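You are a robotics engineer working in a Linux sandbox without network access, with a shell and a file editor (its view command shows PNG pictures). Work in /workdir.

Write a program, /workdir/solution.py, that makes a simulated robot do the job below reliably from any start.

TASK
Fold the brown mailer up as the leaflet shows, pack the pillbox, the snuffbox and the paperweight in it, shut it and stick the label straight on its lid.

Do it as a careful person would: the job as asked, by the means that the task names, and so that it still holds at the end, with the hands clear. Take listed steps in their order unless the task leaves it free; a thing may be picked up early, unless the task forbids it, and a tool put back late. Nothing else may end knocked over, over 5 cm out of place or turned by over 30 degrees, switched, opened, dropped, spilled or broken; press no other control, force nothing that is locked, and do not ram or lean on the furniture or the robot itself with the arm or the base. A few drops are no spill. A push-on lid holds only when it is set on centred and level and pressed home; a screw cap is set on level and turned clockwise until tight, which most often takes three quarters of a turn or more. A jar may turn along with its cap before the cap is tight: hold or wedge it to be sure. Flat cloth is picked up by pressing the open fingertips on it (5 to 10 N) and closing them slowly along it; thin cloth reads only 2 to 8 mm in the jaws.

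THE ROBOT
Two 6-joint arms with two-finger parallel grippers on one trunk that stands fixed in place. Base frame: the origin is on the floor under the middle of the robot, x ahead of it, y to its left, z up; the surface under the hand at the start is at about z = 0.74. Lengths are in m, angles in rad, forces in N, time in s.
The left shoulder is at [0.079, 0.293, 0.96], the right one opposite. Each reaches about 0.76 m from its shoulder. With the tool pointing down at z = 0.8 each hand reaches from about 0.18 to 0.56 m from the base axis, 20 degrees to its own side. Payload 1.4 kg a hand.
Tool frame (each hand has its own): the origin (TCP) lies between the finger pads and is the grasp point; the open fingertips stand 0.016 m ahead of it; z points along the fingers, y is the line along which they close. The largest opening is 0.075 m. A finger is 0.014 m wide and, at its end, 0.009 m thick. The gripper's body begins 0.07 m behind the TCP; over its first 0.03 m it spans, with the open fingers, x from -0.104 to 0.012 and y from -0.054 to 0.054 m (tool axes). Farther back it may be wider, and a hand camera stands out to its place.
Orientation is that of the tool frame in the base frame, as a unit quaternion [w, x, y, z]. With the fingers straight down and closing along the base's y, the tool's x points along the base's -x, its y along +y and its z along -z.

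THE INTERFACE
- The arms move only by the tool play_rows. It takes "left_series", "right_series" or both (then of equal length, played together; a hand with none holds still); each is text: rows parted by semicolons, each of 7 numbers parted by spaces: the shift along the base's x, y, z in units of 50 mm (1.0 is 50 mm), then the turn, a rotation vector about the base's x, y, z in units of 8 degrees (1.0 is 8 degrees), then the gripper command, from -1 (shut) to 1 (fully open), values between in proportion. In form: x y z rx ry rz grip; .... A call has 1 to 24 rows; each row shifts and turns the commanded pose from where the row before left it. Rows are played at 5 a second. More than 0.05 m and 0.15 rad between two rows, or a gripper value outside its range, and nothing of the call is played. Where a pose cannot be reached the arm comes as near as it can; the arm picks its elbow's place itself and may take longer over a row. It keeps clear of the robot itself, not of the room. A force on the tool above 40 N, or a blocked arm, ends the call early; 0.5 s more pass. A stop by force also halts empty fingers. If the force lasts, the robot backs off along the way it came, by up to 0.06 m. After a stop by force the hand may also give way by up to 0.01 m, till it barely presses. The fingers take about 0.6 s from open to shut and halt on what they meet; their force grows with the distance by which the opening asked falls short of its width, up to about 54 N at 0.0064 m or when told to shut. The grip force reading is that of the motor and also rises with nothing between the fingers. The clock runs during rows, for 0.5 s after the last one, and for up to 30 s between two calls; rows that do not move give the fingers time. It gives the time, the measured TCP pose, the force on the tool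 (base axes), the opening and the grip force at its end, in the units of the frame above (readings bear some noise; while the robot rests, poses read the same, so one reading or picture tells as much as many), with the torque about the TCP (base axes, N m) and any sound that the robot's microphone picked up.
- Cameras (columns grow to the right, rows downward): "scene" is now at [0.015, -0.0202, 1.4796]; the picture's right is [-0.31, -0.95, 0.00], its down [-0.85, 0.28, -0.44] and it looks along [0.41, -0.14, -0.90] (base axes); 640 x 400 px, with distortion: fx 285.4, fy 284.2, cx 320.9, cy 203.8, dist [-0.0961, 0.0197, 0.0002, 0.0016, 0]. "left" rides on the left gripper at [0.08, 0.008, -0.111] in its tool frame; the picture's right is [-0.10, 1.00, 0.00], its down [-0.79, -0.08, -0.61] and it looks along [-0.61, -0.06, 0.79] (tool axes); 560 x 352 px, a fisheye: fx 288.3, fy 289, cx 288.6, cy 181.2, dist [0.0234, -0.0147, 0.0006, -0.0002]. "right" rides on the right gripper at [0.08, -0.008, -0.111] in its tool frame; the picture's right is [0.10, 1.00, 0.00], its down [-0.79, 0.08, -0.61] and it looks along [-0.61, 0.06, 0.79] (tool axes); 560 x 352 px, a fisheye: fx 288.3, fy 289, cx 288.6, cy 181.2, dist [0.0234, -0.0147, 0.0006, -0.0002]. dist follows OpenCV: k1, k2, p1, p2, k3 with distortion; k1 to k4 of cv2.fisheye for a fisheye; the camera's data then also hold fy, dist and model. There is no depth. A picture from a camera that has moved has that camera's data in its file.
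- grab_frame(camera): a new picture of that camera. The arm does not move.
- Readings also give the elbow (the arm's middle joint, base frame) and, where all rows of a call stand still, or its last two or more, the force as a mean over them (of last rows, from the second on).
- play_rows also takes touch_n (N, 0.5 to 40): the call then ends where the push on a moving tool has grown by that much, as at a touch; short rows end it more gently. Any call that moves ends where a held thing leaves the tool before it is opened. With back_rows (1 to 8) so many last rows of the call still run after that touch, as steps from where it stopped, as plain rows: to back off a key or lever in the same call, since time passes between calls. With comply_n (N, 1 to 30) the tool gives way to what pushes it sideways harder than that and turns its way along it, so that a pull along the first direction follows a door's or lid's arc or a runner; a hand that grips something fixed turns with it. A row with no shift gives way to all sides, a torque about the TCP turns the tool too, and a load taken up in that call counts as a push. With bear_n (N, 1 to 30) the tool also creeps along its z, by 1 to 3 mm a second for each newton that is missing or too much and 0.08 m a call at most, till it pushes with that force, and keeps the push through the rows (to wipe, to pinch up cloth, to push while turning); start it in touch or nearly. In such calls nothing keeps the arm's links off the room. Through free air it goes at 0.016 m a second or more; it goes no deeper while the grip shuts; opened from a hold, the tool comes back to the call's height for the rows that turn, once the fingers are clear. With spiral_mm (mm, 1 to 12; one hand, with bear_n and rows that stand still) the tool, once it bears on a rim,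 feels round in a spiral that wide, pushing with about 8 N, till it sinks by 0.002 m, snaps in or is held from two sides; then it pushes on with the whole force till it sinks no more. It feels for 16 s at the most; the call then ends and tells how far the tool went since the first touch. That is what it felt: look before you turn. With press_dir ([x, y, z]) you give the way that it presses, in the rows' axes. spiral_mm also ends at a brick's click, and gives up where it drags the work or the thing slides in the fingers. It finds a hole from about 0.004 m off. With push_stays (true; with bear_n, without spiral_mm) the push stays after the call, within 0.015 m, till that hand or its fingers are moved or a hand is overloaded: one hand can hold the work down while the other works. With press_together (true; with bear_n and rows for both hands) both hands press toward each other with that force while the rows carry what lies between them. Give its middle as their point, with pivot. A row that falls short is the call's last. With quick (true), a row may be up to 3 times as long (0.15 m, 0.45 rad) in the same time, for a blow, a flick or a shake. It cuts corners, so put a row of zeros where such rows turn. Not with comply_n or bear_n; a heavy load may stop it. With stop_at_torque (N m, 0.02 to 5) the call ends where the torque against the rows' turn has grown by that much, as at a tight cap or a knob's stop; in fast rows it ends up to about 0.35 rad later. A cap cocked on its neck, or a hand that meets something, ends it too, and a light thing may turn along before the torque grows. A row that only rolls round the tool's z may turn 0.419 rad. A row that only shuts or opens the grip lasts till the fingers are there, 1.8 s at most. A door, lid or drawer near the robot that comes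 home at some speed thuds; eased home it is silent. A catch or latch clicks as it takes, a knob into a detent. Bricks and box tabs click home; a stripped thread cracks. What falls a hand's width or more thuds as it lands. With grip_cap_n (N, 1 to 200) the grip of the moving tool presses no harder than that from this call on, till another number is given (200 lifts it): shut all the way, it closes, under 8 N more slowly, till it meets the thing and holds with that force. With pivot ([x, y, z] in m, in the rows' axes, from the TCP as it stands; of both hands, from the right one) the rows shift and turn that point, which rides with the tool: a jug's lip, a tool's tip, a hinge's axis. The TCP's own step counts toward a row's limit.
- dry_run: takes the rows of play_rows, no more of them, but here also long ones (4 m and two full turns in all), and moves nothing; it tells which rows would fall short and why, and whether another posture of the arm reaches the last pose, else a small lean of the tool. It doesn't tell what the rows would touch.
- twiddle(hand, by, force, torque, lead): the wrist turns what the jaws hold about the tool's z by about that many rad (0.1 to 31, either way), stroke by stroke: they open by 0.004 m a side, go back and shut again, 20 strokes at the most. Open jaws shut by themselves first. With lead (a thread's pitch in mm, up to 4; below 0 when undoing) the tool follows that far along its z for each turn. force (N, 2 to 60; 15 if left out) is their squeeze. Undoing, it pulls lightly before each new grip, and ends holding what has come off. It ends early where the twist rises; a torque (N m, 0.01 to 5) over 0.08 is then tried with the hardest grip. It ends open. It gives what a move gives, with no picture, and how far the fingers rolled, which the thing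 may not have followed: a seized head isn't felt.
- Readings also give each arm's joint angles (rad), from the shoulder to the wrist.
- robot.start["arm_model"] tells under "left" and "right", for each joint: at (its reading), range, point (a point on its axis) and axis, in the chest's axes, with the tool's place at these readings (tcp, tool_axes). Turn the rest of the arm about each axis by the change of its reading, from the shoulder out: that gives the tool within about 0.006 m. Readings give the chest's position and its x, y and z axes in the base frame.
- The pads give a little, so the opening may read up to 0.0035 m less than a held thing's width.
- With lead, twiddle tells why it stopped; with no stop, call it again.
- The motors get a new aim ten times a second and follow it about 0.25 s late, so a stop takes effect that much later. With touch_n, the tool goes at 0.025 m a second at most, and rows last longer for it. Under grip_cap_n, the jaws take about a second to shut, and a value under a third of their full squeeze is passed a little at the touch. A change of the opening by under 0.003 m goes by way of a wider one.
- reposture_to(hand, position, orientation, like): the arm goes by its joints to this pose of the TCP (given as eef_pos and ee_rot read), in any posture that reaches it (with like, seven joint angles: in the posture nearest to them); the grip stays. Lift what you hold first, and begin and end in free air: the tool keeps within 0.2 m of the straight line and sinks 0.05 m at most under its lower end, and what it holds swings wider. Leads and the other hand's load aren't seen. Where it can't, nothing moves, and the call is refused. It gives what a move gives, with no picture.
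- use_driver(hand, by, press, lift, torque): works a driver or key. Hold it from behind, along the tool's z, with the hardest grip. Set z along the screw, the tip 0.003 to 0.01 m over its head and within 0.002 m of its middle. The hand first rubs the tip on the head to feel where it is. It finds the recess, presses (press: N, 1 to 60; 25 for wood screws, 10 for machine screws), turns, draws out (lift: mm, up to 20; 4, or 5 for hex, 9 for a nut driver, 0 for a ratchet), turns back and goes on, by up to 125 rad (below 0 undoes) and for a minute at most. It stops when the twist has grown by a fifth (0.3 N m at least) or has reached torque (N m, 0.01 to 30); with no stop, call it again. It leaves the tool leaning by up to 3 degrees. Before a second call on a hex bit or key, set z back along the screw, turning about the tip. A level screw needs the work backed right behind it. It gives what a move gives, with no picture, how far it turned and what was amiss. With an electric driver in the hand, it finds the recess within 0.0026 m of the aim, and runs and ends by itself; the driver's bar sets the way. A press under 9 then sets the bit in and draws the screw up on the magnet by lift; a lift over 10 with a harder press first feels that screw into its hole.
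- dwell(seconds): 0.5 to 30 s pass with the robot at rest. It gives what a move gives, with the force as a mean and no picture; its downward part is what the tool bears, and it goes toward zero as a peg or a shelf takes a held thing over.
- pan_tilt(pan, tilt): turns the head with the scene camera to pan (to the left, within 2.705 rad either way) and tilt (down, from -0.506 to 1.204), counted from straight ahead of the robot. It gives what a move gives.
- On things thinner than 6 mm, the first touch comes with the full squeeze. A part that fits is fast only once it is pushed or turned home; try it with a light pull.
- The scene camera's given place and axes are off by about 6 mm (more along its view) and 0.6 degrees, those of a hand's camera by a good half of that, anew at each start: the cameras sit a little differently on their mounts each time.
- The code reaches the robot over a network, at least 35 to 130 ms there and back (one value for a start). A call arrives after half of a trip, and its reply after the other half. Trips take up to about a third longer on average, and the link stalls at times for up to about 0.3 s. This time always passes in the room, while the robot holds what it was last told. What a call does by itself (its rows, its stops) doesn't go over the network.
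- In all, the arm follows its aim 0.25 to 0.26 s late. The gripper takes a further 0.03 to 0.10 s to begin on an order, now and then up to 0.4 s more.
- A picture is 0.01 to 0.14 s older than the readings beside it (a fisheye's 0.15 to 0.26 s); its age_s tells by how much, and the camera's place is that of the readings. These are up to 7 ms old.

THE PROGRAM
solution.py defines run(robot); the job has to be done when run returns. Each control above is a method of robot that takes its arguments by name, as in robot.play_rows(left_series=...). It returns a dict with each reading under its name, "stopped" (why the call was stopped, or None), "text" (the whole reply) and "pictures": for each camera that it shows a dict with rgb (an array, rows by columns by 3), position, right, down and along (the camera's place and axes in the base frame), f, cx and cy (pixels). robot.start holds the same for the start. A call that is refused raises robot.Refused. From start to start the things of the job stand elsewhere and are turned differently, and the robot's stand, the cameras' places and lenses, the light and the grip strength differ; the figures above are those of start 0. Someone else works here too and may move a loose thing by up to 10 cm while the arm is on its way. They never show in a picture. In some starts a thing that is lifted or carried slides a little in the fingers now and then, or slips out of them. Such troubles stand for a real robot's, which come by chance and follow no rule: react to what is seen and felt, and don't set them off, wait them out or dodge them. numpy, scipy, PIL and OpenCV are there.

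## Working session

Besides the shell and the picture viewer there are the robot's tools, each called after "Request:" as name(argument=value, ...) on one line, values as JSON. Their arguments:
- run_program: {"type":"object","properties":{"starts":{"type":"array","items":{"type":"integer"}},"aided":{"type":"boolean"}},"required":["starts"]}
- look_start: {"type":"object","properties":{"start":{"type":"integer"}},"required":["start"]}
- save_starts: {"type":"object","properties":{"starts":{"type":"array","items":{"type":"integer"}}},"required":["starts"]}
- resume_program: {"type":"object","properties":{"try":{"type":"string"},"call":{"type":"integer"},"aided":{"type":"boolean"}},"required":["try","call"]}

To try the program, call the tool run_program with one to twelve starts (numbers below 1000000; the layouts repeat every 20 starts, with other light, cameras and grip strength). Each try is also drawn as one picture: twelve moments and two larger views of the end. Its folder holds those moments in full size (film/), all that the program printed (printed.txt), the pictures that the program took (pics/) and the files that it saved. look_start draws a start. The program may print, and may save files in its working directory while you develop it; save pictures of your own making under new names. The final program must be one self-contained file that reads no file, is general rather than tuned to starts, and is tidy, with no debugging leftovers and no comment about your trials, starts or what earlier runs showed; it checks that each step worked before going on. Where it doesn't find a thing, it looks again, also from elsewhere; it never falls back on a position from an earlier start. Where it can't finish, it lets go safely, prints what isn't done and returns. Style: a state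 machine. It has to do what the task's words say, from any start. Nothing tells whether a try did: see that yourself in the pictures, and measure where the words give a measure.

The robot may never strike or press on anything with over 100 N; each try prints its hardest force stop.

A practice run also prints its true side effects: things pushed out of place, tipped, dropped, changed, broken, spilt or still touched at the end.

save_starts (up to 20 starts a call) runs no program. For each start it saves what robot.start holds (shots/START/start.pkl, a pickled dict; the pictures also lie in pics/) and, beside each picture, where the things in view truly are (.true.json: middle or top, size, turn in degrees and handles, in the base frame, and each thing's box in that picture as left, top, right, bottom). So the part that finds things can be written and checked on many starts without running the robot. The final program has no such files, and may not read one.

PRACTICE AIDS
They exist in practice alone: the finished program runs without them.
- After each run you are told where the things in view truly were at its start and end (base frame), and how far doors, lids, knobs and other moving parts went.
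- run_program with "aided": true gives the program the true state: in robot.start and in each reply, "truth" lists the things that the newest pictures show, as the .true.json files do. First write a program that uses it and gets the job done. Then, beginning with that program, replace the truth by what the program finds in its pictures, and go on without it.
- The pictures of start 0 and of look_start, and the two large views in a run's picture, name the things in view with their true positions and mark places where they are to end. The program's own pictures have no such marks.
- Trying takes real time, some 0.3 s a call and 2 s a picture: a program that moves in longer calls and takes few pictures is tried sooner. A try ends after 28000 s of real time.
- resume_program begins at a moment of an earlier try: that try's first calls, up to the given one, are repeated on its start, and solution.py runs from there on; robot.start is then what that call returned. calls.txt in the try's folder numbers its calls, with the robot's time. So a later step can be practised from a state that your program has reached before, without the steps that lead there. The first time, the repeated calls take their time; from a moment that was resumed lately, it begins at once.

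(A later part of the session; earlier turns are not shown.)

```bash
cd /workdir; cat src/a_base.py src/b_rig.py
```

```text
"""Fold a roll-end mailer, pack three things in it, shut it and label it."""
import re
from collections import Counter, namedtuple

import cv2
import numpy as np
from scipy.ndimage import gaussian_filter, map_coordinates
from scipy.optimize import least_squares
from scipy.spatial.transform import Rotation

TABLE_Z = 0.74
MM = 0.001
HANDS = ('left', 'right')
SIDE = {'left': 1, 'right': -1}
OTHER = {'left': 'right', 'right': 'left'}
EX, EY, EZ = np.eye(3)


class Failure(Exception):
    """A step that could not be done."""


class OutOfReach(Failure):
    """A pose that an arm cannot take."""


# ---------------------------------------------------------------- geometry

def unit(v):
    v = np.asarray(v, float)
    return v / np.linalg.norm(v, axis=-1, keepdims=True)


def turn(vector):
    """Rotation matrix of a rotation vector."""
    return cv2.Rodrigues(np.asarray(vector, float))[0]


def turn_vector(matrix):
    return Rotation.from_matrix(matrix).as_rotvec()


def about(axis, degrees):
    return turn(np.asarray(axis, float) * np.radians(degrees))


def sind(degrees):
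    return np.sin(np.radians(degrees))


def cosd(degrees):
    return np.cos(np.radians(degrees))


def wrap(degrees, period=360.0):
    return (degrees + period / 2) % period - period / 2


class Pose:
    """A rigid placement: position p and axes R (columns)."""

    def __init__(self, p=(0, 0, 0), R=np.eye(3)):
        self.p = np.array(p, float)
        self.R = np.array(R, float)

    @classmethod
    def level(cls, x, y, yaw, z=TABLE_Z):
        return cls((x, y, z), about(EZ, yaw))

    @property
    def yaw(self):
        return float(np.degrees(np.arctan2(self.R[1, 0], self.R[0, 0])))

    def __mul__(self, other):
        return Pose(self.p + self.R @ other.p, self.R @ other.R)

    def inverse(self):
        return Pose(-self.R.T @ self.p, self.R.T)

    def apply(self, points):
        return np.asarray(points, float) @ self.R.T + self.p

    def local(self, points):
        return (np.asarray(points, float) - self.p) @ self.R

    def nudged(self, step):
        """Shifted by step[:3] and turned by step[3:], both in the outer axes."""
        return Pose(self.p + step[:3], turn(step[3:6]) @ self.R)

    def shifted(self, shift):
        return Pose(self.p + shift, self.R)

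    def step_to(self, other):
        return np.r_[other.p - self.p, turn_vector(other.R @ self.R.T)]


DOWN = np.diag([-1.0, 1.0, -1.0])


def attitude(yaw=0.0, lean=0.0, towards=0.0):
    """Tool axes: fingers down, turned by yaw, then the hand leaned over towards a bearing."""
    return about((-sind(towards), cosd(towards), 0), lean) @ about(EZ, yaw) @ DOWN


# -------------------------------------------------------------------- arms

JOINTS = [0, 1, 3, 4, 5, 6]
TIP = Pose((0, 0, 0.016))
OPENING = 0.075
LEAST_ELBOW = 0.38
LINK_MASS = np.array([1.3, 1.0, 0.5, 0.4, 0.7])
JOINT_FLEX = np.array([0, 0.0005, 0, 0.009, 0.004, 0])
JOINT_PLAY = np.array([0, 0, 0, 0.0011, 0.002, 0.0008])
ERROR_SPREAD = np.r_[[0.015] * 3, [0.015] * 3, 0.02, 0.015, 0.015, 0.07, 0.035, 0.035, [0.001] * 3, [0.005] * 3]


def lattice(xs, ys, zs):
    return np.array(np.meshgrid(xs, ys, zs)).reshape(3, -1).T * MM


HAND_HULL = np.vstack([lattice(np.linspace(-104, 12, 5), (-54, 0, 54), (-86, -116)), lattice((62, 98), (-22, 22), (-108, -146)),
                       lattice((-77, -44, -11), (-33, 0, 33), (-145, -170, -210))])
FINGER_HULL = np.vstack([lattice((-6, 6), (0, 7), 0), lattice((-22, -8, 7), (0, 8), -21), lattice((-42, -17, 9), (0, 16), -45),
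                         lattice((-72, -30, 11), (0, 28), -80)])
HAND_BOXES = np.array([[(-104, 0, -145), (12, 54, -86)], [(12, 0, -146), (98, 22, -108)], [(-77, 0, -260), (-11, 33, -145)]]) * MM
FINGER_BOXES = np.array([[(-12, 0, -15), (7, 7, 0)], [(-30, 0, -35), (8, 12, -15)], [(-50, 0, -58), (9, 19, -35)], [(-74, 0, -86), (11, 28, -58)]]) * MM
TRUNK_X, TRUNK_Z = 0.165, 0.855


def finger_hull(gap):
    one = FINGER_HULL + gap / 2 * EY
    return np.vstack([one, one * (1, -1, 1)])


def hand_distances(poses, gap, points):
    """For each tip pose, how near the hand comes to any of the points."""
    boxes = np.concatenate([HAND_BOXES, FINGER_BOXES + gap / 2 * EY])[:, :, None]
    spots = [pose.local(points) for pose in poses]
    spots = [np.c_[spot[:, 0], np.abs(spot[:, 1]), spot[:, 2]] for spot in spots]
    return np.array([np.linalg.norm(np.maximum(boxes[:, 0] - spot, spot - boxes[:, 1]).clip(0), axis=2).min() for spot in spots])


class Arm:
    """One arm's kinematics, as read and as it really is. All poses are those of the fingertips."""

    def __init__(self, hand, start):
        model, chest = start['arm_model'][hand], np.array(start['chest position'])
        self.hand = hand
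        self.home = np.array(model['at'])[JOINTS]
        self.limits = np.array(model['range'])[JOINTS]
        self.points = np.array(model['point'])[JOINTS] + chest
        self.axes = unit(np.array(model['axis'])[JOINTS])
        axes = Rotation.from_matrix(np.array(model['tool_axes']).T).as_matrix()
        self.home_tip = Pose(np.array(model['tcp']) + chest, axes) * TIP
        self.given_mount = self.home_tip.inverse() * picture_pose(start['pictures'][hand])
        self.forget()

    def forget(self):
        self.mount = self.given_mount
        self.errors = np.zeros(len(ERROR_SPREAD))
        self.sightings = []

    def chain(self, q):
        """Tip pose, joint points and joint axes of the ideal arm."""
        R, t = np.eye(3), np.zeros(3)
        points, axes = np.empty((6, 3)), np.empty((6, 3))
        for j in range(6):
            points[j], axes[j] = R @ self.points[j] + t, R @ self.axes[j]
            R = R @ turn(self.axes[j] * (q[j] - self.home[j]))
            t = points[j] - R @ self.points[j]
        return Pose(t, R) * self.home_tip, points, axes

    def read_pose(self, q):
        return self.chain(q)[0]

    def sag(self, q):
        """How far the joints give under the arm's own weight."""
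        tip, points, axes = self.chain(q)
        centres = np.vstack([(points[1:-1] + points[2:]) / 2, tip.apply((-0.04, 0, -0.126))])
        torque = np.zeros(6)
        for j in range(1, 6):
            lever = LINK_MASS[j - 1:] @ (centres[j - 1:] - points[j])
            torque[j] = 9.81 * (axes[j, 1] * lever[0] - axes[j, 0] * lever[1])
        return JOINT_FLEX * torque + JOINT_PLAY * np.tanh(torque / 0.05)

    def true_pose(self, q, errors=None, sag=None):
        e = self.errors if errors is None else errors
        tilt = turn(e[3:6])
        base = Pose(e[:3] + self.points[0] - tilt @ self.points[0], tilt)
        sag = self.sag(q) if sag is None else sag
        return base * self.read_pose(q + e[6:12] + sag) * Pose(e[12:15], turn(e[15:18]))

    def solve(self, goal, q, true=True, margin=0.02):
        """Joint readings that put the tip at the goal, and what is left over (m).

        At a joint's limit, the tip's place goes before its attitude.
        """
        q, low, high = np.array(q, float), self.limits[:, 0] + margin, self.limits[:, 1] - margin
        if true:
            low[2] = LEAST_ELBOW
        for _ in range(40):
            tip, points, axes = self.chain(q)
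            miss = (self.true_pose(q) if true else tip).step_to(goal)
            J, free = np.vstack([np.cross(axes, tip.p - points).T, axes.T]), np.ones(6, bool)
            while True:
                weight = np.repeat([1, 0.15 if free.all() else 0.025], 3)
                A = weight[:, None] * J * free
                step = np.linalg.solve(A.T @ A + 1e-5 * np.eye(6), A.T @ (weight * miss))
                halted = free & ((q <= low) & (step < 0) | (q >= high) & (step > 0))
                if not halted.any():
                    break
                free &= ~halted
            if np.abs(step).max() < 5e-5:
                break
            q = np.clip(q + step * min(1.0, 0.4 / np.abs(step).max()), low, high)
        return q, float(np.linalg.norm(miss * np.repeat([1, 0.012], 3)))

    def room(self, pose):
        """How far (m) the hand is, at this pose, from the joints' limits, the robot's trunk and the table."""
        q, miss = self.solve(pose, self.home)
        hull = self.read_pose(q).apply(HAND_HULL)
        joints = min(np.min(q - self.limits[:, 0]), np.min(self.limits[:, 1] - q), q[2] - LEAST_ELBOW)
        return min(0.12 * joints - 10 * miss, np.maximum(hull[:, 0] - TRUNK_X, hull[:, 2] - TRUNK_Z).min(),
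                   pose.apply(HAND_HULL)[:, 2].min() - TABLE_Z - 0.004)

    def calibrate(self):
        """Fit the arm's errors to all camera poses that were measured so far."""
        sags = [self.sag(q) for q, _, _ in self.sightings]

        def residuals(errors):
            parts = [errors / ERROR_SPREAD]
            for (q, camera, weight), sag in zip(self.sightings, sags):
                parts.append(weight @ camera.step_to(self.true_pose(q, errors, sag) * self.mount))
            return np.concatenate(parts)

        fit = least_squares(residuals, self.errors, x_scale=ERROR_SPREAD, max_nfev=8)
        self.errors = fit.x
        return np.sqrt(np.mean(fit.fun[len(ERROR_SPREAD):].reshape(-1, 6) ** 2, axis=1))


# ----------------------------------------------------------------- cameras

def picture_pose(picture):
    axes = np.array([picture['right'], picture['down'], picture['along']]).T
    return Pose(picture['position'], Rotation.from_matrix(axes).as_matrix())


TABLE_COLOUR = np.float32([62, 92, 92])


class View:
    """A picture with its lens and the pose of its camera. Its colours are balanced by those of the table."""

    def __init__(self, picture, pose, name):
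        self.rgb = np.asarray(picture['rgb'])
        self.height, self.width = self.rgb.shape[:2]
        self.focal = np.array([picture['f'], picture.get('fy', picture['f'])], float)
        self.centre = np.array([picture['cx'], picture['cy']], float) - 0.5
        self.dist = np.array(picture.get('dist', np.zeros(5)), float)
        self.fisheye = picture.get('model') == 'fisheye'
        self.pose, self.name = pose, name
        smooth = gaussian_filter(self.rgb.astype(np.float32), (0.5, 0.5, 0))
        sparse = smooth[::4, ::4].reshape(-1, 3)
        green = sparse[sparse[:, 1] > 1.15 * sparse[:, 0] + 3]
        if len(green) > 300:
            smooth *= TABLE_COLOUR / np.median(green, axis=0)
        self.light = smooth.sum(axis=2) + 12
        self.warmth = smooth[..., 0] - smooth[..., 1]
        self.red = self.warmth / self.light
        self.yellow = (smooth[..., 1] - smooth[..., 2]) / self.light
        self.card = (self.red > 0.025) & (self.red < 0.17) & (self.yellow > 0.03) & (self.yellow < 0.2)
        self.table = (self.red < -0.05) & (self.yellow < 0.13)
        tint = self.red + self.yellow
        plain = (np.abs(self.red) < 0.035) & (tint < 0.06)
        robot = cv2.dilate(cv2.erode(np.uint8(plain & (self.light < 330)), np.ones((4, 4))), np.ones((7, 7)))
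        kind = (self.card & (tint > 0.085)) * 1.0 - (self.table | plain & (self.light > 400))
        self.layers = np.float32(np.dstack([tint, np.log(self.light), kind, robot]))

    def project(self, points, pose=None):
        X = (pose or self.pose).local(points)
        d = self.dist
        if self.fisheye:
            r = np.hypot(X[..., 0], X[..., 1]) + 1e-12
            angle = np.arctan2(r, X[..., 2])
            a2 = angle * angle
            xy = X[..., :2] * (angle * (1 + a2 * (d[0] + a2 * (d[1] + a2 * (d[2] + a2 * d[3])))) / r)[..., None]
        else:
            z = np.maximum(X[..., 2], 1e-3)
            a, b = X[..., 0] / z, X[..., 1] / z
            r2 = np.minimum(a * a + b * b, 4)
            k = 1 + r2 * (d[0] + r2 * (d[1] + r2 * d[4]))
            xy = np.stack([a * k + 2 * d[2] * a * b + d[3] * (r2 + 2 * a * a),
                           b * k + d[2] * (r2 + 2 * b * b) + 2 * d[3] * a * b], axis=-1)
        return xy * self.focal + self.centre

    def rays(self, pixels):
        K = np.array([[self.focal[0], 0, self.centre[0]], [0, self.focal[1], self.centre[1]], [0, 0, 1]])
        undistort = cv2.fisheye.undistortPoints if self.fisheye else cv2.undistortPoints
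        xy = undistort(np.asarray(pixels, float).reshape(-1, 1, 2), K, self.dist).reshape(-1, 2)
        return unit(np.c_[xy, np.ones(len(xy))]) @ self.pose.R.T

    def on_level(self, pixels, z):
        """Where the rays of these pixels meet the level plane at height z."""
        rays = self.rays(pixels)
        return self.pose.p + rays * ((z - self.pose.p[2]) / rays[:, 2])[:, None]

    def sample(self, image, pixels, outside=0.0):
        return map_coordinates(np.asarray(image, np.float32), [pixels[..., 1], pixels[..., 0]], order=1, cval=outside)

    def normals(self, points, tangents, pose=None):
        """Pixels of edge points, and the unit normals of their edges in the picture."""
        pixels = self.project(points, pose)
        along = self.project(points + 1e-4 * tangents, pose) - pixels
        along /= np.linalg.norm(along, axis=1, keepdims=True) + 1e-12
        return pixels, np.c_[along[:, 1], -along[:, 0]]


def finger_outline():
    """Points and tangents of the open fingers' outline as a hand's own camera sees it."""
    corner, knee = np.array([5.1, 3.5, 0]), np.array([7.1, 5.6, -21])
    edges = [(corner, knee, np.linspace(0.2, 0.9, 12)),
             (corner * (1, 0, 1), corner, np.linspace(0.35, 0.65, 4)),
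             (np.array([-29.4, 0, -34]), np.array([-8, 0, -4]), np.linspace(0, 1, 12))]
    points = np.vstack([a + t[:, None] * (b - a) for a, b, t in edges]) * MM + (0, OPENING / 2, 0)
    tangents = np.vstack([np.tile(unit(b - a), (len(t), 1)) for a, b, t in edges])
    return np.vstack([points, points * (1, -1, 1)]), np.vstack([tangents, tangents * (-1, 1, -1)])


def fit_mount(views, given):
    """The camera's real place on its hand, from where the dark open fingers show in its pictures."""
    view = views[0]
    contrast = np.mean([v.rgb.mean(axis=2) + 2.0 * np.ptp(v.rgb, axis=2) for v in views], axis=0)
    contrast = gaussian_filter(contrast, 0.6)
    points, tangents = finger_outline()
    _, normals = view.normals(points, tangents, given)

    def score(step):
        pixels = view.project(points, given.nudged(step))
        rise = view.sample(contrast, pixels + 2 * normals) - view.sample(contrast, pixels - 2 * normals)
        return np.clip(rise, -30, 30).sum()

    step = max((np.r_[given.R @ (a, b, c) * MM, 0, 0, 0] for a in np.arange(-9, 9.1, 1)
                for b in np.arange(-9, 9.1, 1.5) for c in np.arange(-15, 15.1, 3)), key=score)
    spread = np.r_[[0.004] * 3, [0.005] * 3]
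    for reach in (4, 3, 2):
        pixels, normals = view.normals(points, tangents, given.nudged(step))
        offsets = np.arange(-reach - 1, reach + 1.01, 0.25)
        profile = view.sample(contrast, pixels[:, None] + offsets[:, None] * normals[:, None])
        rise = profile[:, 8:] - profile[:, :-8]
        found = pixels + normals * offsets[rise.argmax(axis=1) + 4][:, None]
        weight = (rise.max(axis=1) > 8) / 0.7
        step = least_squares(
            lambda s: np.r_[((view.project(points, given.nudged(s)) - found) * normals).sum(axis=1) * weight, s / spread],
            step, loss='soft_l1', x_scale=spread).x
    return given.nudged(step)


# ------------------------------------------------------------------ motion

ROW_TIME = 0.2
ROWS_PER_CALL = 24
JOINT_STIFFNESS = np.array([80, 80, 80, 10, 14, 10.0])
JOINT_DRAG = np.array([0.004, 0.005, 0.004, 0.005, 0.005, 0.004])
MOST_LEAD = 0.22
NO_PUSH = np.zeros(6)
FEEDER_SIZE = np.array([120, 118, 75]) * MM

Leg = namedtuple('Leg', 'pose gap push', defaults=(None, None))
Row = namedtuple('Row', 'joints gap push')

OUT, UP, AWAY = (0, 60, 15), (0, 10, 70), (0, 90, 90)
DETOURS = [(None, None), (OUT, None), (None, OUT), (UP, None), (None, UP), (OUT, OUT), (UP, UP), (OUT, UP), (UP, OUT), (AWAY, AWAY)]


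def series(steps):
    """Steps of the tool pose with gripper commands, in the form and units of the robot's rows."""
    units = np.repeat([0.05, np.radians(8), 1], [3, 3, 1])
    return '; '.join(' '.join(f'{number:.5f}' for number in step / units) for step in steps)


class Rig:
    """Moves the two hands through true poses and takes pictures with true camera poses.

    The joints are soft, so a wanted push is turned into a command that lies beyond the wanted place.
    """

    def __init__(self, robot):
        self.robot = robot
        self.reply = robot.start
        self.arms = {hand: Arm(hand, robot.start) for hand in HANDS}
        self.row = {hand: Row(self.arms[hand].home, OPENING, NO_PUSH) for hand in HANDS}
        self.command = {hand: self.arms[hand].home for hand in HANDS}
        self.heading = {hand: np.zeros(6) for hand in HANDS}
        self.scene_error = Pose()
        self.feeder = None
        self.card = np.zeros((1, 3))
        self.clicks = 0

    def joints(self, hand):
        arm = self.arms[hand]
        w, x, y, z = self.reply[hand + '_ee_rot']
        tip = Pose(self.reply[hand + '_eef_pos'], Rotation.from_quat([x, y, z, w]).as_matrix()) * TIP
        return arm.solve(tip, np.array(self.reply[hand + '_joint angles'])[JOINTS], true=False, margin=-0.1)[0]

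    def tip(self, hand):
        """Where the fingertips are."""
        return self.arms[hand].true_pose(self.joints(hand))

    def aimed(self, hand):
        """Where the fingertips are meant to be."""
        return self.arms[hand].true_pose(self.row[hand].joints)

    def opening(self, hand):
        return self.reply[hand + '_finger_gap']

    def room(self, hand, poses):
        """The least room (m) that a hand has at these poses, the label feeder included."""
        hull = self.feeder.local(np.vstack([pose.apply(np.vstack([HAND_HULL, finger_hull(0)])) for pose in poses]))
        return min((np.abs(hull) - FEEDER_SIZE / 2).max(axis=1).min(), *(self.arms[hand].room(pose) for pose in poses))

    def line(self, hand, legs, speed=0.08, spin=35.0, after=None, least=1):
        """Rows along straight legs, each a Pose or a Leg."""
        arm, last, rows = self.arms[hand], after or self.row[hand], []
        here = arm.true_pose(last.joints)
        for leg in legs:
            goal, gap, push = leg if isinstance(leg, Leg) else Leg(leg)
            goal = goal or here
            gap = last.gap if gap is None else gap
            push = last.push if push is None else np.asarray(push, float)
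            step, q = here.step_to(goal), last.joints
            seconds = max(np.linalg.norm(step[:3]) / speed, np.degrees(np.linalg.norm(step[3:])) / spin,
                          np.linalg.norm(push[:3] - last.push[:3]) / 20)
            count = max(least, int(np.ceil(seconds / ROW_TIME - 1e-6)))
            for share in np.arange(1, count + 1) / count:
                q, miss = arm.solve(here.nudged(step * share), q)
                if miss > 0.002:
                    raise OutOfReach(f'the {hand} hand cannot reach {goal.p.round(3)}')
                rows.append(Row(q, last.gap + (gap - last.gap) * share, last.push + (push - last.push) * share))
            here, last = goal, rows[-1]
        return rows

    def together(self, legs, speed=0.08):
        """Rows for {hand: legs} in which the hands end each leg at the same time."""
        rows = {hand: [self.row[hand]] for hand in legs}
        for pair in zip(*legs.values()):
            count = max(len(self.line(hand, [leg], speed, after=rows[hand][-1])) for hand, leg in zip(legs, pair))
            for hand, leg in zip(legs, pair):
                rows[hand] += self.line(hand, [leg], speed, after=rows[hand][-1], least=count)
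        return {hand: rows[hand][1:] for hand in legs}

    def turn_joints(self, hand, goal, gap, before):
        """Rows that take the hand to the goal by turning all joints evenly."""
        arm, first = self.arms[hand], before.joints
        last, miss = arm.solve(goal, first)
        if miss > 0.0001:
            last, miss = min((last, miss), arm.solve(goal, arm.home), key=lambda found: found[1])
        if miss > 0.002:
            raise OutOfReach(f'the {hand} hand cannot reach {goal.p.round(3)}')
        poses = [arm.read_pose(first + (last - first) * t) for t in np.linspace(0, 1, 9)]
        steps = np.array([a.step_to(b) for a, b in zip(poses, poses[1:])]) * 8
        count = int(max(np.linalg.norm(steps[:, :3], axis=1).max() / 0.035,
                        np.linalg.norm(steps[:, 3:], axis=1).max() / 0.12)) + 1
        return [Row(first + (last - first) * k / count, gap, NO_PUSH) for k in range(1, count + 1)]

    def swing(self, hand, goal, gap=None, after=None):
        """Rows that take the hand to the goal through free air, by a detour if the mailer is in the way."""
        arm, before, best = self.arms[hand], after or self.row[hand], (-np.inf, None)
        start, gap = arm.true_pose(before.joints), before.gap if gap is None else gap
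        enough = min(0.02, *hand_distances([start, goal], gap, self.card)) - 0.002
        for detour in DETOURS:
            stops = [pose.shifted(np.multiply(shift, (MM, SIDE[hand] * MM, MM))) for pose, shift in zip((start, goal), detour) if shift]
            if any(arm.room(stop) < 0 for stop in stops):
                continue
            rows = [before]
            for stop in stops + [goal]:
                rows += self.turn_joints(hand, stop, gap, rows[-1])
            way = [arm.true_pose(q) for a, b in zip(rows, rows[1:]) for q in ((a.joints + b.joints) / 2, b.joints)]
            room = hand_distances(way, gap, self.card).min()
            if room > best[0] + 0.002:
                best = room, rows[1:]
            if room > enough:
                break
        return best[1]

    def steps(self, hand, rows):
        """The joint commands for the rows, and the steps of the tool pose and gripper commands that give them."""
        arm, commands, steps = self.arms[hand], [], []
        for row in rows:
            tip, points, axes = arm.chain(row.joints)
            self.heading[hand] = np.clip(self.heading[hand] + (row.joints - self.row[hand].joints) / 0.003, -1, 1)
            lead = np.c_[np.cross(axes, tip.p - points), axes] @ row.push / JOINT_STIFFNESS
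            command = row.joints + lead / max(1.0, np.abs(lead).max() / MOST_LEAD) + self.heading[hand] * JOINT_DRAG
            command = np.clip(command, arm.limits[:, 0] + 0.012, arm.limits[:, 1] - 0.012)
            here, there = (arm.read_pose(q) * TIP.inverse() for q in (self.command[hand], command))
            steps.append(np.r_[here.step_to(there), np.clip(2 * row.gap / OPENING - 1, -1, 1)])
            commands.append(command)
            self.row[hand], self.command[hand] = row, command
        return commands, steps

    def in_reach(self, hand, rows):
        """Whether the robot itself finds that it can play these rows."""
        kept = self.row[hand], self.command[hand], self.heading[hand]
        _, steps = self.steps(hand, rows[::-1 - len(rows) // ROWS_PER_CALL][::-1])
        self.row[hand], self.command[hand], self.heading[hand] = kept
        return 'short' not in self.robot.dry_run(**{hand + '_series': series(steps)})['text']

    def play(self, rows, carrying=False, resumes=3, **options):
        """Play {hand: rows} together. Tells whether all of them were played.

        The robot stops when something leaves a hand, and when the joints' friction adds too much to a push.
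        Unless the thing was being carried or a hand is off its course, the rows then go on, after a push more gently.
        """
        length = max(len(r) for r in rows.values())
        rows = {hand: r + [r[-1]] * (length - len(r)) for hand, r in rows.items()}
        commands, steps = zip(*(self.steps(hand, r) for hand, r in rows.items()))
        steps = np.array(steps)
        size = np.maximum(np.linalg.norm(steps[..., :3], axis=2) / 0.048, np.linalg.norm(steps[..., 3:6], axis=2) / 0.145)
        parts = size.max(axis=0).astype(int) + 1
        steps[..., :6] /= parts[:, None]
        steps, source = np.repeat(steps, parts, axis=1), np.repeat(np.arange(length), parts)
        for first in range(0, steps.shape[1], ROWS_PER_CALL):
            call = {hand + '_series': series(part[first:first + ROWS_PER_CALL]) for hand, part in zip(rows, steps)}
            self.reply = self.robot.play_rows(**call, **options)
            self.clicks += 'click' in self.reply['text']
            stop = self.reply['stopped'] or ''
            row = re.search(r'row (\d+)', stop) or re.search(r'out of reach.*?row (\d+)', self.reply['text'])
            last = source[first + int(row.group(1)) - 1] if row else length - 1
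            if stop:
                rest = {hand: [self.row[hand]] for hand in HANDS if self.row[hand].push.any()}
                rest |= {hand: r[min(last + 1, length - 1):] for hand, r in rows.items()}
                rubbed = 'passed its limit' in stop and all(self.is_near(hand, r[max(last - 3, 0):last + 1]) for hand, r in rows.items())
                for hand in HANDS:
                    self.settle(hand)
                if rubbed:
                    rest = {hand: [row._replace(push=0.85 * row.push) for row in r] for hand, r in rest.items()}
                go_on = rubbed or 'left the tool' in stop and not carrying
                return bool(go_on and resumes) and self.play(rest, carrying, resumes - 1, **options)
            if row:
                for hand, command in zip(rows, commands):
                    self.row[hand], self.command[hand] = rows[hand][last], command[last]
                return False
        return True

    def is_near(self, hand, rows):
        tip = self.tip(hand).p
        return min(np.linalg.norm(self.arms[hand].true_pose(row.joints).p - tip) for row in rows) < 0.03

    def settle(self, hand):
        """After a stop, command the pose that the hand has, so that the command is known again."""
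        q = self.command[hand] = self.joints(hand)
        self.row[hand] = Row(q, self.row[hand].gap, NO_PUSH)
        try:
            self.reply = self.robot.reposture_to(hand=hand, position=self.reply[hand + '_eef_pos'], orientation=self.reply[hand + '_ee_rot'],
                                                 like=self.reply[hand + '_joint angles'])
        except self.robot.Refused:
            pass

    def move(self, hand, legs, speed=0.08, spin=35.0, **options):
        return self.play({hand: self.line(hand, legs, speed, spin)}, **options)

    def grip(self, hand, gap, **options):
        return self.play({hand: [self.row[hand]._replace(gap=gap)]}, **options)

    def look(self, camera, steady=False):
        if steady:
            self.grip(camera, self.row[camera].gap)
        picture = self.robot.grab_frame(camera=camera)['pictures'][camera]
        given = picture_pose(picture)
        if camera == 'scene':
            return View(picture, given * self.scene_error, camera)
        arm = self.arms[camera]
        q = arm.solve(given * arm.given_mount.inverse(), self.joints(camera), true=False, margin=-0.1)[0]
        view = View(picture, arm.true_pose(q) * arm.mount, camera)
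        view.joints = q
        return view
```

```bash
cd /workdir; cat src/c0_model.py src/d_calib.py src/e_moves.py src/f_walls.py
```

```text
# -------------------------------------------------------------- the mailer

# The mailer's frame lies under the middle of its floor: u towards the lid, v to the left, z up.
CARD = 2.8
WALL_U, LID_U, TUCK_U = 51.5, 106.1, 206.1
EAR_V, WING_V, OUTER_V, TOP_V, INNER_V, TIP_V = 94.9, 87.0, 98.4, 153.3, 160.1, 213.9

Panel = namedtuple('Panel', 'parent hinge axis outline')


def make_panels():
    """Each panel as it lies in the flat blank (mm); a positive angle folds it up."""
    def mirrored(half):
        return half + [(u, -v) for u, v in half[::-1]]

    panels = {
        'floor': (None, (0, 0), EX, mirrored([(WALL_U, OUTER_V), (-WALL_U, OUTER_V)])),
        'front': ('floor', (-WALL_U, 0), EY, mirrored([(-WALL_U, EAR_V), (-106.7, EAR_V)])),
        'back': ('floor', (WALL_U, 0), -EY, mirrored([(LID_U, EAR_V), (WALL_U, EAR_V)])),
        'lid': ('back', (LID_U, 0), -EY, mirrored([(TUCK_U, WING_V), (LID_U, WING_V)])),
        'tuck': ('lid', (TUCK_U, 0), -EY, mirrored([(256.2, 61), (250, 77), (235, 82.9), (TUCK_U, 82.9)]))}
    ear = [(104.5, EAR_V), (103.6, 118.7), (88.6, 142.9), (55, 142.9), (55, EAR_V)]
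    sided = {
        'front ear': ('front', EAR_V, [(-u, v) for u, v in ear[::-1]]),
        'back ear': ('back', EAR_V, ear),
        'wing': ('lid', WING_V, [(200, WING_V), (184.5, 133.6), (152.3, 133.6), (132.4, 121.2), (116, 105), (108.5, WING_V)]),
        'outer': ('floor', OUTER_V, [(52.9, OUTER_V), (52.9, TOP_V), (-52.9, TOP_V), (-52.9, OUTER_V)]),
        'top': ('outer', TOP_V, [(49, TOP_V), (49, INNER_V), (-49, INNER_V), (-49, TOP_V)]),
        'inner': ('top', INNER_V, [(48.9, INNER_V), (46.3, TIP_V), (-46.3, TIP_V), (-48.9, INNER_V)])}
    for hand, side in SIDE.items():
        for name, (parent, hinge, outline) in sided.items():
            parent = f'{hand} {parent}' if parent in sided else parent
            panels[f'{hand} {name}'] = (parent, (0, side * hinge), side * EX, [(u, side * v) for u, v in outline[::side]])
    return {name: Panel(parent, np.r_[hinge, CARD / 2] * MM, axis, np.c_[outline, [CARD / 2] * len(outline)] * MM)
            for name, (parent, hinge, axis, outline) in panels.items()}


PANELS = make_panels()


class Mailer:
    """Where the mailer stands and how far each of its hinges is folded (degrees)."""

    def __init__(self, pose, angles=()):
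        self.pose = pose
        self.angles = dict.fromkeys(PANELS, 0.0) | dict(angles)

    def __getitem__(self, name):
        return self.angles[name]

    def folded(self, angles):
        return Mailer(self.pose, self.angles | angles)

    def side(self, hand):
        return Side(self.pose, hand)

    def panel_poses(self):
        """For each panel, the placement that takes it from the flat blank to where it is."""
        poses = {None: self.pose}
        for name, panel in PANELS.items():
            R = about(panel.axis, self[name])
            poses[name] = poses[panel.parent] * Pose(panel.hinge - R @ panel.hinge, R)
        del poses[None]
        return poses


# ------------------------------------------------------------- calibration

PARK = {'left': Pose((0.24, 0.40, 0.97), DOWN), 'right': Pose((0.24, -0.40, 0.97), DOWN)}
CALIBRATION_VIEWS = [(0, 0, 0, 0.30), (45, 25, -90, 0.27), (90, 0, 0, 0.29), (70, 30, 180, 0.25),
                     (0, 30, -90, 0.25), (-60, 30, -120, 0.26), (-70, 10, -90, 0.28), (20, 15, 150, 0.27)]


def park(rig):
    rig.play({hand: rig.swing(hand, PARK[hand]) for hand in HANDS})


def let_go(rig):
    """Take the pushes off, set down what is held, and draw both hands back and away."""
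    for hand in HANDS:
        try:
            rig.move(hand, [Leg(None, push=NO_PUSH)])
            tip = rig.aimed(hand)
            if rig.row[hand].gap == 0 and rig.opening(hand) > 0.025:
                rig.move(hand, [tip.shifted((TABLE_Z + 0.006 - tip.p[2]) * EZ)], touch_n=8)
            rig.grip(hand, min(rig.opening(hand) + 0.012, OPENING), grip_cap_n=200)
            rig.move(hand, [rig.aimed(hand) * Pose((0, 0, -0.04))])
        except (OutOfReach, rig.robot.Refused):
            rig.settle(hand)
    park(rig)


def looking_at(hand, target, yaw, lean, towards, distance):
    """The tip pose that has the target in its camera's view; angles are given for the right hand."""
    R = attitude(-SIDE[hand] * yaw, lean, -SIDE[hand] * towards)
    return Pose(target - R @ (np.array([-0.42, 0, 0.907]) * distance + (0.08, 0, -0.127)), R)


def calibrate_hand(rig, hand, blank):
    """Find an arm's errors and its camera's mount by looking at the flat blank from several sides."""
    arm, views = rig.arms[hand], []
    target = blank.apply((0.05, 0.04 * SIDE[hand], 0))
    target[0] = np.clip(target[0], 0.35, 0.42)
    for spec in CALIBRATION_VIEWS:
        pose = looking_at(hand, target, *spec)
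        pose.p[0] = max(pose.p[0], 0.28)
        nearby = (pose.shifted(SIDE[hand] * aside * EY) for aside in (0, 0.04, 0.08, 0.12))
        pose = next((pose for pose in nearby if arm.room(pose) > 0), None)
        if pose is None:
            continue
        rig.play({hand: rig.swing(hand, pose, OPENING)})
        view = rig.look(hand, steady=True)
        views.append(view)
        seen, _ = search_blank(view, blank, 0.045, blank.yaw + np.arange(-8, 9, 2))
        camera, weight = camera_from_blank(view, blank, blank * seen.inverse() * view.pose)
        if camera is not None:
            arm.sightings.append((view.joints, camera, weight))
            arm.calibrate()
    arm.mount = fit_mount(views, arm.given_mount)
    if len(arm.sightings) < 5 or arm.calibrate().max() > 3:
        arm.forget()


# ------------------------------------------------------------ basic moves

class Side:
    """The mailer's frame as one hand sees it, in mm: u towards the lid, w out to that hand's side, z up.

    An attitude is (yaw, lean along u, lean along w), in degrees; yaw 90 has the hand's camera outwards.
    A fourth angle, if given, pitches the hand so placed towards the lid.
    """

    def __init__(self, box, hand):
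        self.box, self.hand, self.sign = box, hand, SIDE[hand]

    def pose(self, point, att):
        yaw, ahead, out, pitch = (*att, 0)[:4]
        axes = attitude(-self.sign * yaw, np.hypot(ahead, out), np.degrees(np.arctan2(self.sign * out, ahead)))
        return self.box * Pose(np.multiply(point, (MM, self.sign * MM, MM)), about(EY, pitch) @ axes)

    def vector(self, parts):
        return self.box.R @ np.multiply(parts, (1, self.sign, 1))

    def wrench(self, push, lever=(0, 0, 0)):
        """Force and torque at the tip point for a push that acts `lever` away from it."""
        return np.r_[self.vector(push), np.cross(self.vector(lever) * MM, self.vector(push))]

    def leg(self, point, att, push=(0, 0, 0), gap=None):
        return Leg(self.pose(point, att), None if gap is None else gap * MM, self.wrench(push))

    def reach(self, att, direction):
        """How far the shut, rounded fingertips stand out from the tip point in this direction."""
        x, y, z = self.pose((0, 0, 0), att).R.T @ self.vector(direction)
        return 2 * abs(x) + 4.5 * abs(y) + 3 * (1 - z)

    def local(self, point):
        return self.box.local(point) * (1, self.sign, 1) / MM


def tilted(yaw, lean):
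    """The attitude of a hand that leans towards its camera, so that its two fingertips stay level."""
    return yaw, -lean * cosd(yaw), lean * sind(yaw)


def hold_down(rig, side, point, att, force=24.0, gap=0, height=70):
    """Press on the card with the fingertips."""
    point, push = np.array(point, float), -force * EZ if np.isscalar(force) else force
    rows = rig.swing(side.hand, side.pose(point + height * EZ, att), gap * MM)
    rows += rig.line(side.hand, [side.leg(point + 12 * EZ, att)], after=rows[-1])
    rows += rig.line(side.hand, [side.leg(point, att), side.leg(point, att, push)], 0.04, after=rows[-1])
    return rig.play({side.hand: rows})


def let_up(rig, hand, shift):
    """Rows that take the push off and draw the hand back."""
    return rig.line(hand, [Leg(None, push=NO_PUSH), rig.aimed(hand).shifted(shift)], 0.12)


def stroke(rig, hand, legs, speed=0.06, spin=35.0):
    """Move one hand through legs while the other, if it holds the card down, takes up its sideways push."""
    rows = {hand: rig.line(hand, legs, speed, spin)}
    holder, before = rig.row[OTHER[hand]], rig.row[hand].push[:3]
    if holder.push[2] < -5:
        lever = rig.aimed(hand).p - rig.aimed(OTHER[hand]).p
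        change = [row.push[:3] - before for row in rows[hand]]
        rows[OTHER[hand]] = [holder._replace(push=holder.push - np.r_[0.35 * c[:2], 0, 0, 0, 0.45 * np.cross(lever, c)[2]]) for c in change]
    return rig.play(rows)


DRAG_FOLLOWS = 0.82
FLAT_HOLDS = [((u, 80, CARD), (8, ahead, 10)) for ahead in (0, -10, 10) for u in (80, 115, 45, 15)]
STRIP_HOLDS = [((-22, 188, CARD), (yaw, ahead, 14)) for ahead in (0, 8, -8) for yaw in (8, 20)]


def drag_blank(rig, box, goal, holds):
    """Press on the card with both hands and draw it to the goal. It slips, so the hands go a little farther.

    Each hand takes the first of the holds, each a point and an attitude, that leaves it room.
    """
    step, above, legs = box.step_to(goal) / DRAG_FOLLOWS, {}, {}
    count = 1 + int(abs(step[5]) / 0.15)
    for hand in HANDS:
        way = [Side(box.nudged(step * k / count), hand) for k in range(count + 1)]
        point, att = max(holds, key=lambda hold: min(0.04, rig.room(hand, [way[0].pose(*hold), way[-1].pose(*hold)])))
        above[hand] = rig.swing(hand, way[0].pose(point + 70 * EZ, att), 0)
        stops = [side.leg(point, att, -7 * EZ) for side in way]
        rubs = [np.r_[3.5 * unit(b.pose.p - a.pose.p + 1e-9), 0, 0, 0] for a, b in zip(stops, stops[1:])]
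        legs[hand] = [way[0].leg(point + 10 * EZ, att), way[0].leg(point, att), stops[0]]
        legs[hand] += [stop._replace(push=stop.push + rub) for stop, rub in zip(stops, rubs[:1] + rubs)]
        legs[hand] += [stops[-1], Leg(None, push=NO_PUSH), way[-1].pose(point + 60 * EZ, att)]
    rig.play(above)
    return rig.play(rig.together(legs, 0.06))


def slide_box(rig, box, goal):
    """Clamp the shut box between the hands by its side walls and slide it to the goal."""
    step, legs, above = box.step_to(goal), {}, {}
    count, wall = 1 + int(abs(step[5]) / 0.15), np.array([0, 100, 32])
    for hand in HANDS:
        way = [Side(box.nudged(step * k / count), hand) for k in range(count + 1)]
        first, last = way[0], way[-1]
        att = max(((yaw, ahead, 16) for ahead in (0, -8, 8, -15, 15) for yaw in (8, 0, 16)),
                  key=lambda att: min(0.02, rig.room(hand, [first.pose(wall + 15 * EY, att), last.pose(wall + 15 * EY, att)])))
        above[hand] = rig.swing(hand, first.pose(wall + (0, 15, 71), att), 0)
        clamps = [side.leg(wall + 5 * EY, att, -5 * EY) for side in way]
        rubs = [np.r_[1.5 * unit(b.pose.p - a.pose.p + 1e-9), 0, 0, 0] for a, b in zip(clamps, clamps[1:])]
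        legs[hand] = [first.leg(wall + (0, 15, 11), att), first.leg(wall + 13 * EY, att), clamps[0]]
        legs[hand] += [clamp._replace(push=clamp.push + rub) for clamp, rub in zip(clamps, rubs[:1] + rubs)]
        legs[hand] += [clamps[-1], *(last.leg(wall + way_out, att) for way_out in ((0, 8, 1), (0, 18, 5), (0, 20, 61)))]
    rig.play(above)
    return rig.play(rig.together(legs, 0.05))


# ------------------------------------------------- front and back walls

class Flap:
    """A flap in a Side's terms. Unfolded, it runs from the point `hinge` in the direction `out`; it folds towards `up`."""

    def __init__(self, hinge, out, radius, up=EZ, along=EY):
        self.hinge, self.out, self.radius = np.array(hinge, float), np.array(out, float), radius
        self.up, self.along = up, along

    def radial(self, angle):
        return self.out * cosd(angle) + self.up * sind(angle)

    def point(self, angle, radius=None, behind=0.0):
        """A point on the flap, by default on its edge, or a little behind its outer face."""
        return self.hinge + (radius or self.radius) * self.radial(angle) - behind * self.radial(angle + 90)

    def push(self, angle, bend, bite=0.0):
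        """A force from its parts round the hinge and towards it."""
        return bend * self.radial(angle + 90) - bite * self.radial(angle)


def ear_flap(wall, angle):
    """The ear of the front or back wall, with that wall at this angle."""
    way = 1 if wall == 'back' else -1
    wall = Flap((way * WALL_U, EAR_V, CARD / 2), way * EX, 55)
    return Flap(wall.hinge, EY, 48, wall.radial(angle + 90), wall.radial(angle))


def lift_edge(rig, side, flap, att, bite, bend, top, rest=0.0, roll=15, slant=0.0):
    """Push on a flap's cut edge with the side of a fingertip, carry the edge up by friction, and let it back."""
    att = np.array(att, float)
    foot = flap.point(rest) * (1, 1, 0) + side.reach(att, -flap.out) * flap.out + (side.reach(att, -EZ) - 1) * EZ
    stroke(rig, side.hand, [side.leg(foot + 8 * flap.out + 10 * EZ, att), side.leg(foot + 5 * flap.out, att, -1.5 * EZ),
                            side.leg(foot - 2 * flap.out, att, -3 * flap.out - 1.5 * EZ),
                            side.leg(foot, att, slant * EY - 0.85 * bite * flap.out - 1.5 * EZ)], 0.04)
    offset = side.local(rig.tip(side.hand).p) - flap.point(rest)
    angles = np.r_[rest + np.array([0, 4, 8, 13]), np.linspace(rest + 20, top, int((top - rest) / 10))]
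    legs = []
    for angle in angles:
        share = min((angle - rest) / 16, 1)
        push = flap.push(angle, bend * share, bite) + slant * cosd(angle) * EY
        legs.append(side.leg(flap.point(angle) + offset, att + np.r_[0, flap.out[:2]] * roll * share, push))
    stroke(rig, side.hand, legs)
    back = np.linspace(top, 0.45 * top, 4)
    legs = [side.leg(flap.point(angle) + offset + k * 4 * flap.out, att) for k, angle in enumerate(back)]
    stroke(rig, side.hand, legs + [side.leg(flap.point(back[-1]) + offset + 28 * flap.out, att)], 0.1)


def lift_back(rig, mailer):
    """Hold the floor down and lift lid and back wall by the edge of a wing, till the wall keeps a bend."""
    left, right = mailer.side('left'), mailer.side('right')
    att, wing, rest = (-45, -12, 15), Flap((WALL_U, 104, CARD / 2), EX, 143), mailer['back']
    rows = rig.swing('right', right.pose((150, 200, 120), att), 0)
    rig.play({'right': rows + rig.swing('right', right.pose((212, 104, 60), att), after=rows[-1])})
    hold_down(rig, left, (8, 0, 3), (90, -8, 35), 22)
    if rest < 5:
        lift_edge(rig, right, wing, att, 6, 2.5, 36, slant=-1.5)
    lift_edge(rig, right, wing, att, 4, 2.5, 74, max(rest, 8), slant=-1.2)
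    rig.move('right', [right.pose((190, 170, 130), att)], 0.12)
    rig.play({'left': let_up(rig, 'left', (0, 0.03, 0.06))})


def press_over(rig, side, flap, way, rest, top, hold):
    """Hook a fingertip behind a raised flap, press the flap over to `top`, hold it there and let it back.

    The way gives, at some angles of the flap, the tip's (radius, distance behind the flap) and the hand's attitude.
    """
    def leg(angle, push=True, clear=0.0, wide=0.0):
        radius, behind, w, moment, bite, *att = (np.interp(angle, list(way), part) for part in zip(*way.values()))
        force = moment / (radius * MM) * np.clip((angle - rest) / 35, 0, 1)
        return side.leg(flap.point(angle, radius + wide, behind) + w * flap.along - clear * unit(flap.radial(angle + 90) * (1, 1, 0)), att, flap.push(angle, force, bite * force + 0.7) * push)

    def drawn(pose):
        return pose * Pose((0, 0, -0.06))

    first = leg(rest, False, 14, 6).pose
    rows = rig.swing(side.hand, drawn(first), 0)
    rig.play({side.hand: rows + rig.line(side.hand, [first], after=rows[-1])})
    stroke(rig, side.hand, [leg(angle) for angle in np.linspace(rest, top, 2 + int((top - rest) / 10))])
    rig.robot.dwell(seconds=hold)
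    legs = [leg(angle, False) for angle in np.linspace(top - 10, 100, 4)] + [leg(88, False, 3), leg(78, False, 8)]
    stroke(rig, side.hand, legs + [drawn(legs[-1].pose)], 0.1)


BACK_WAY = {10: (150, 17, 86, 0.33, 0.3, -70, 0, 30, 0),
            36: (137, 37, 84, 0.33, 0.3, -70, 0, 30, 0),
            60: (122, 30, 82, 0.33, 0.3, -70, 0, 30, 0),
            90: (105, 15, 76, 0.33, 0.6, -70, 6, 30, 0),
            108: (78, 9, 70, 0.33, 0.9, -70, 16, 32, 0),
            122: (56, 7, 66, 0.34, 0.9, -70, 16, 28, 0),
            135: (54, 6, 66, 0.38, 0.5, -70, 10, 20, 0),
            155: (54, 5, 66, 0.62, 0.3, -70, 0, 12, 0)}
FRONT_WAY = {44: (47, 15, -78, 0.33, 0.1, 70, 0, 41, -9),
             70: (43, 10, -78, 0.33, 0.1, 70, 0, 41, -12),
             90: (42, 7, -78, 0.33, 0.15, 70, 0, 41, -15),
             132: (44, 6, -78, 0.38, 0.2, 70, 0, 41, -9),
             155: (45, 5, -78, 0.6, 0.2, 70, 0, 41, -6)}


def press_back(rig, mailer):
    """Fold the back wall far over the floor, so that it springs back to upright."""
    hold_down(rig, mailer.side('left'), (-10, 172, 3), tilted(92, 42), 22, 60)
    press_over(rig, mailer.side('right'), Flap((WALL_U, 0, CARD / 2), EX, 143), BACK_WAY, mailer['back'], 160, 8)
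    rig.play({'left': let_up(rig, 'left', (0, 0.03, 0.08))})


def press_front(rig, mailer, more):
    """Fold the front wall far over the floor, so that it springs back to upright."""
    right, att = mailer.side('right'), (70, 0, 41)
    hold_down(rig, mailer.side('left'), (-8, 182, 3), tilted(92, 32), 22, 60)
    rig.play({'right': rig.swing('right', right.pose((-110, 40, 130), att), 0)})
    press_over(rig, right, Flap((-WALL_U, 0, CARD / 2), -EX, 55.2), FRONT_WAY, mailer['front'] - 3, 161 + more, 10)
    rig.play({'left': let_up(rig, 'left', (0, 0.03, 0.08))})
    rig.move('right', [right.pose((-110, 60, 140), att)], 0.12)


def lift_front(rig, mailer):
    """Tip the blank back by its lid, pinch the raised front wall and bend it up against the table."""
    tipper, pincher, back = mailer.side('left'), mailer.side('right'), min(mailer['back'], 82)
    lid, att = Flap((WALL_U, 35, 1.4), EX, 118), (80, -38, 20)
    tips = [tipper.leg(lid.point(back - a, behind=-1.4 - tipper.reach(att, EX)), att) for a in (-10, 0, 8, 16, 23.5)]
    lean, gap, wall = 42, 50, Flap((-WALL_U, 65, 1.4), -EX, 16)
    jaws, across = (90, 0, 15, -lean), np.array([cosd(lean), 0, sind(lean)]) * gap / 2
    under = wall.point(90 - lean)
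    before = under + (-52, 0, 8)
    rows = rig.swing('right', pincher.pose(before + across + (10, 20, 70), jaws), gap * MM)
    rig.play({'right': rows + rig.line('right', [pincher.leg(before + across, jaws)], after=rows[-1])})
    aside = tips[0].pose.shifted(tipper.vector((-15, 130, 20)) * MM)
    rows = rig.swing('left', aside, 0)
    rig.play({'left': rows + rig.line('left', tips[:1], 0.12, after=rows[-1])})
    rig.move('left', tips[1:], 0.04)
    rig.move('right', [pincher.leg(under + across, jaws)], 0.04)

    def leg(angle, bend=1.0):
        return Leg(pincher.pose(wall.point(angle), jaws[:3] + (angle - 90,)), None,
                   pincher.wrench(-3.5 * bend * EZ, wall.hinge + 103 * EX - wall.point(angle)))

    rig.move('left', tips[-2:-1], 0.04)
    rig.move('right', [pincher.leg(under + across / 2, jaws, gap=gap / 2), leg(90 - lean)._replace(gap=0)], 0.02)
    rig.move('left', tips[-3::-1] + [aside], 0.12)
    rig.play({'left': rig.swing('left', PARK['left'])})
    rig.move('right', [leg(a) for a in (52, 60, 70, 80, 92)], 0.04, 25)
    rig.robot.dwell(seconds=3)
    rig.move('right', [leg(80, 0.5), leg(65, 0), leg(55, 0)], 0.04, 25)
    rig.grip('right', 0.02)
    rig.move('right', [pincher.pose(wall.point(55, 75) + 10 * EZ, jaws[:3] + (-35,))], 0.08)
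```

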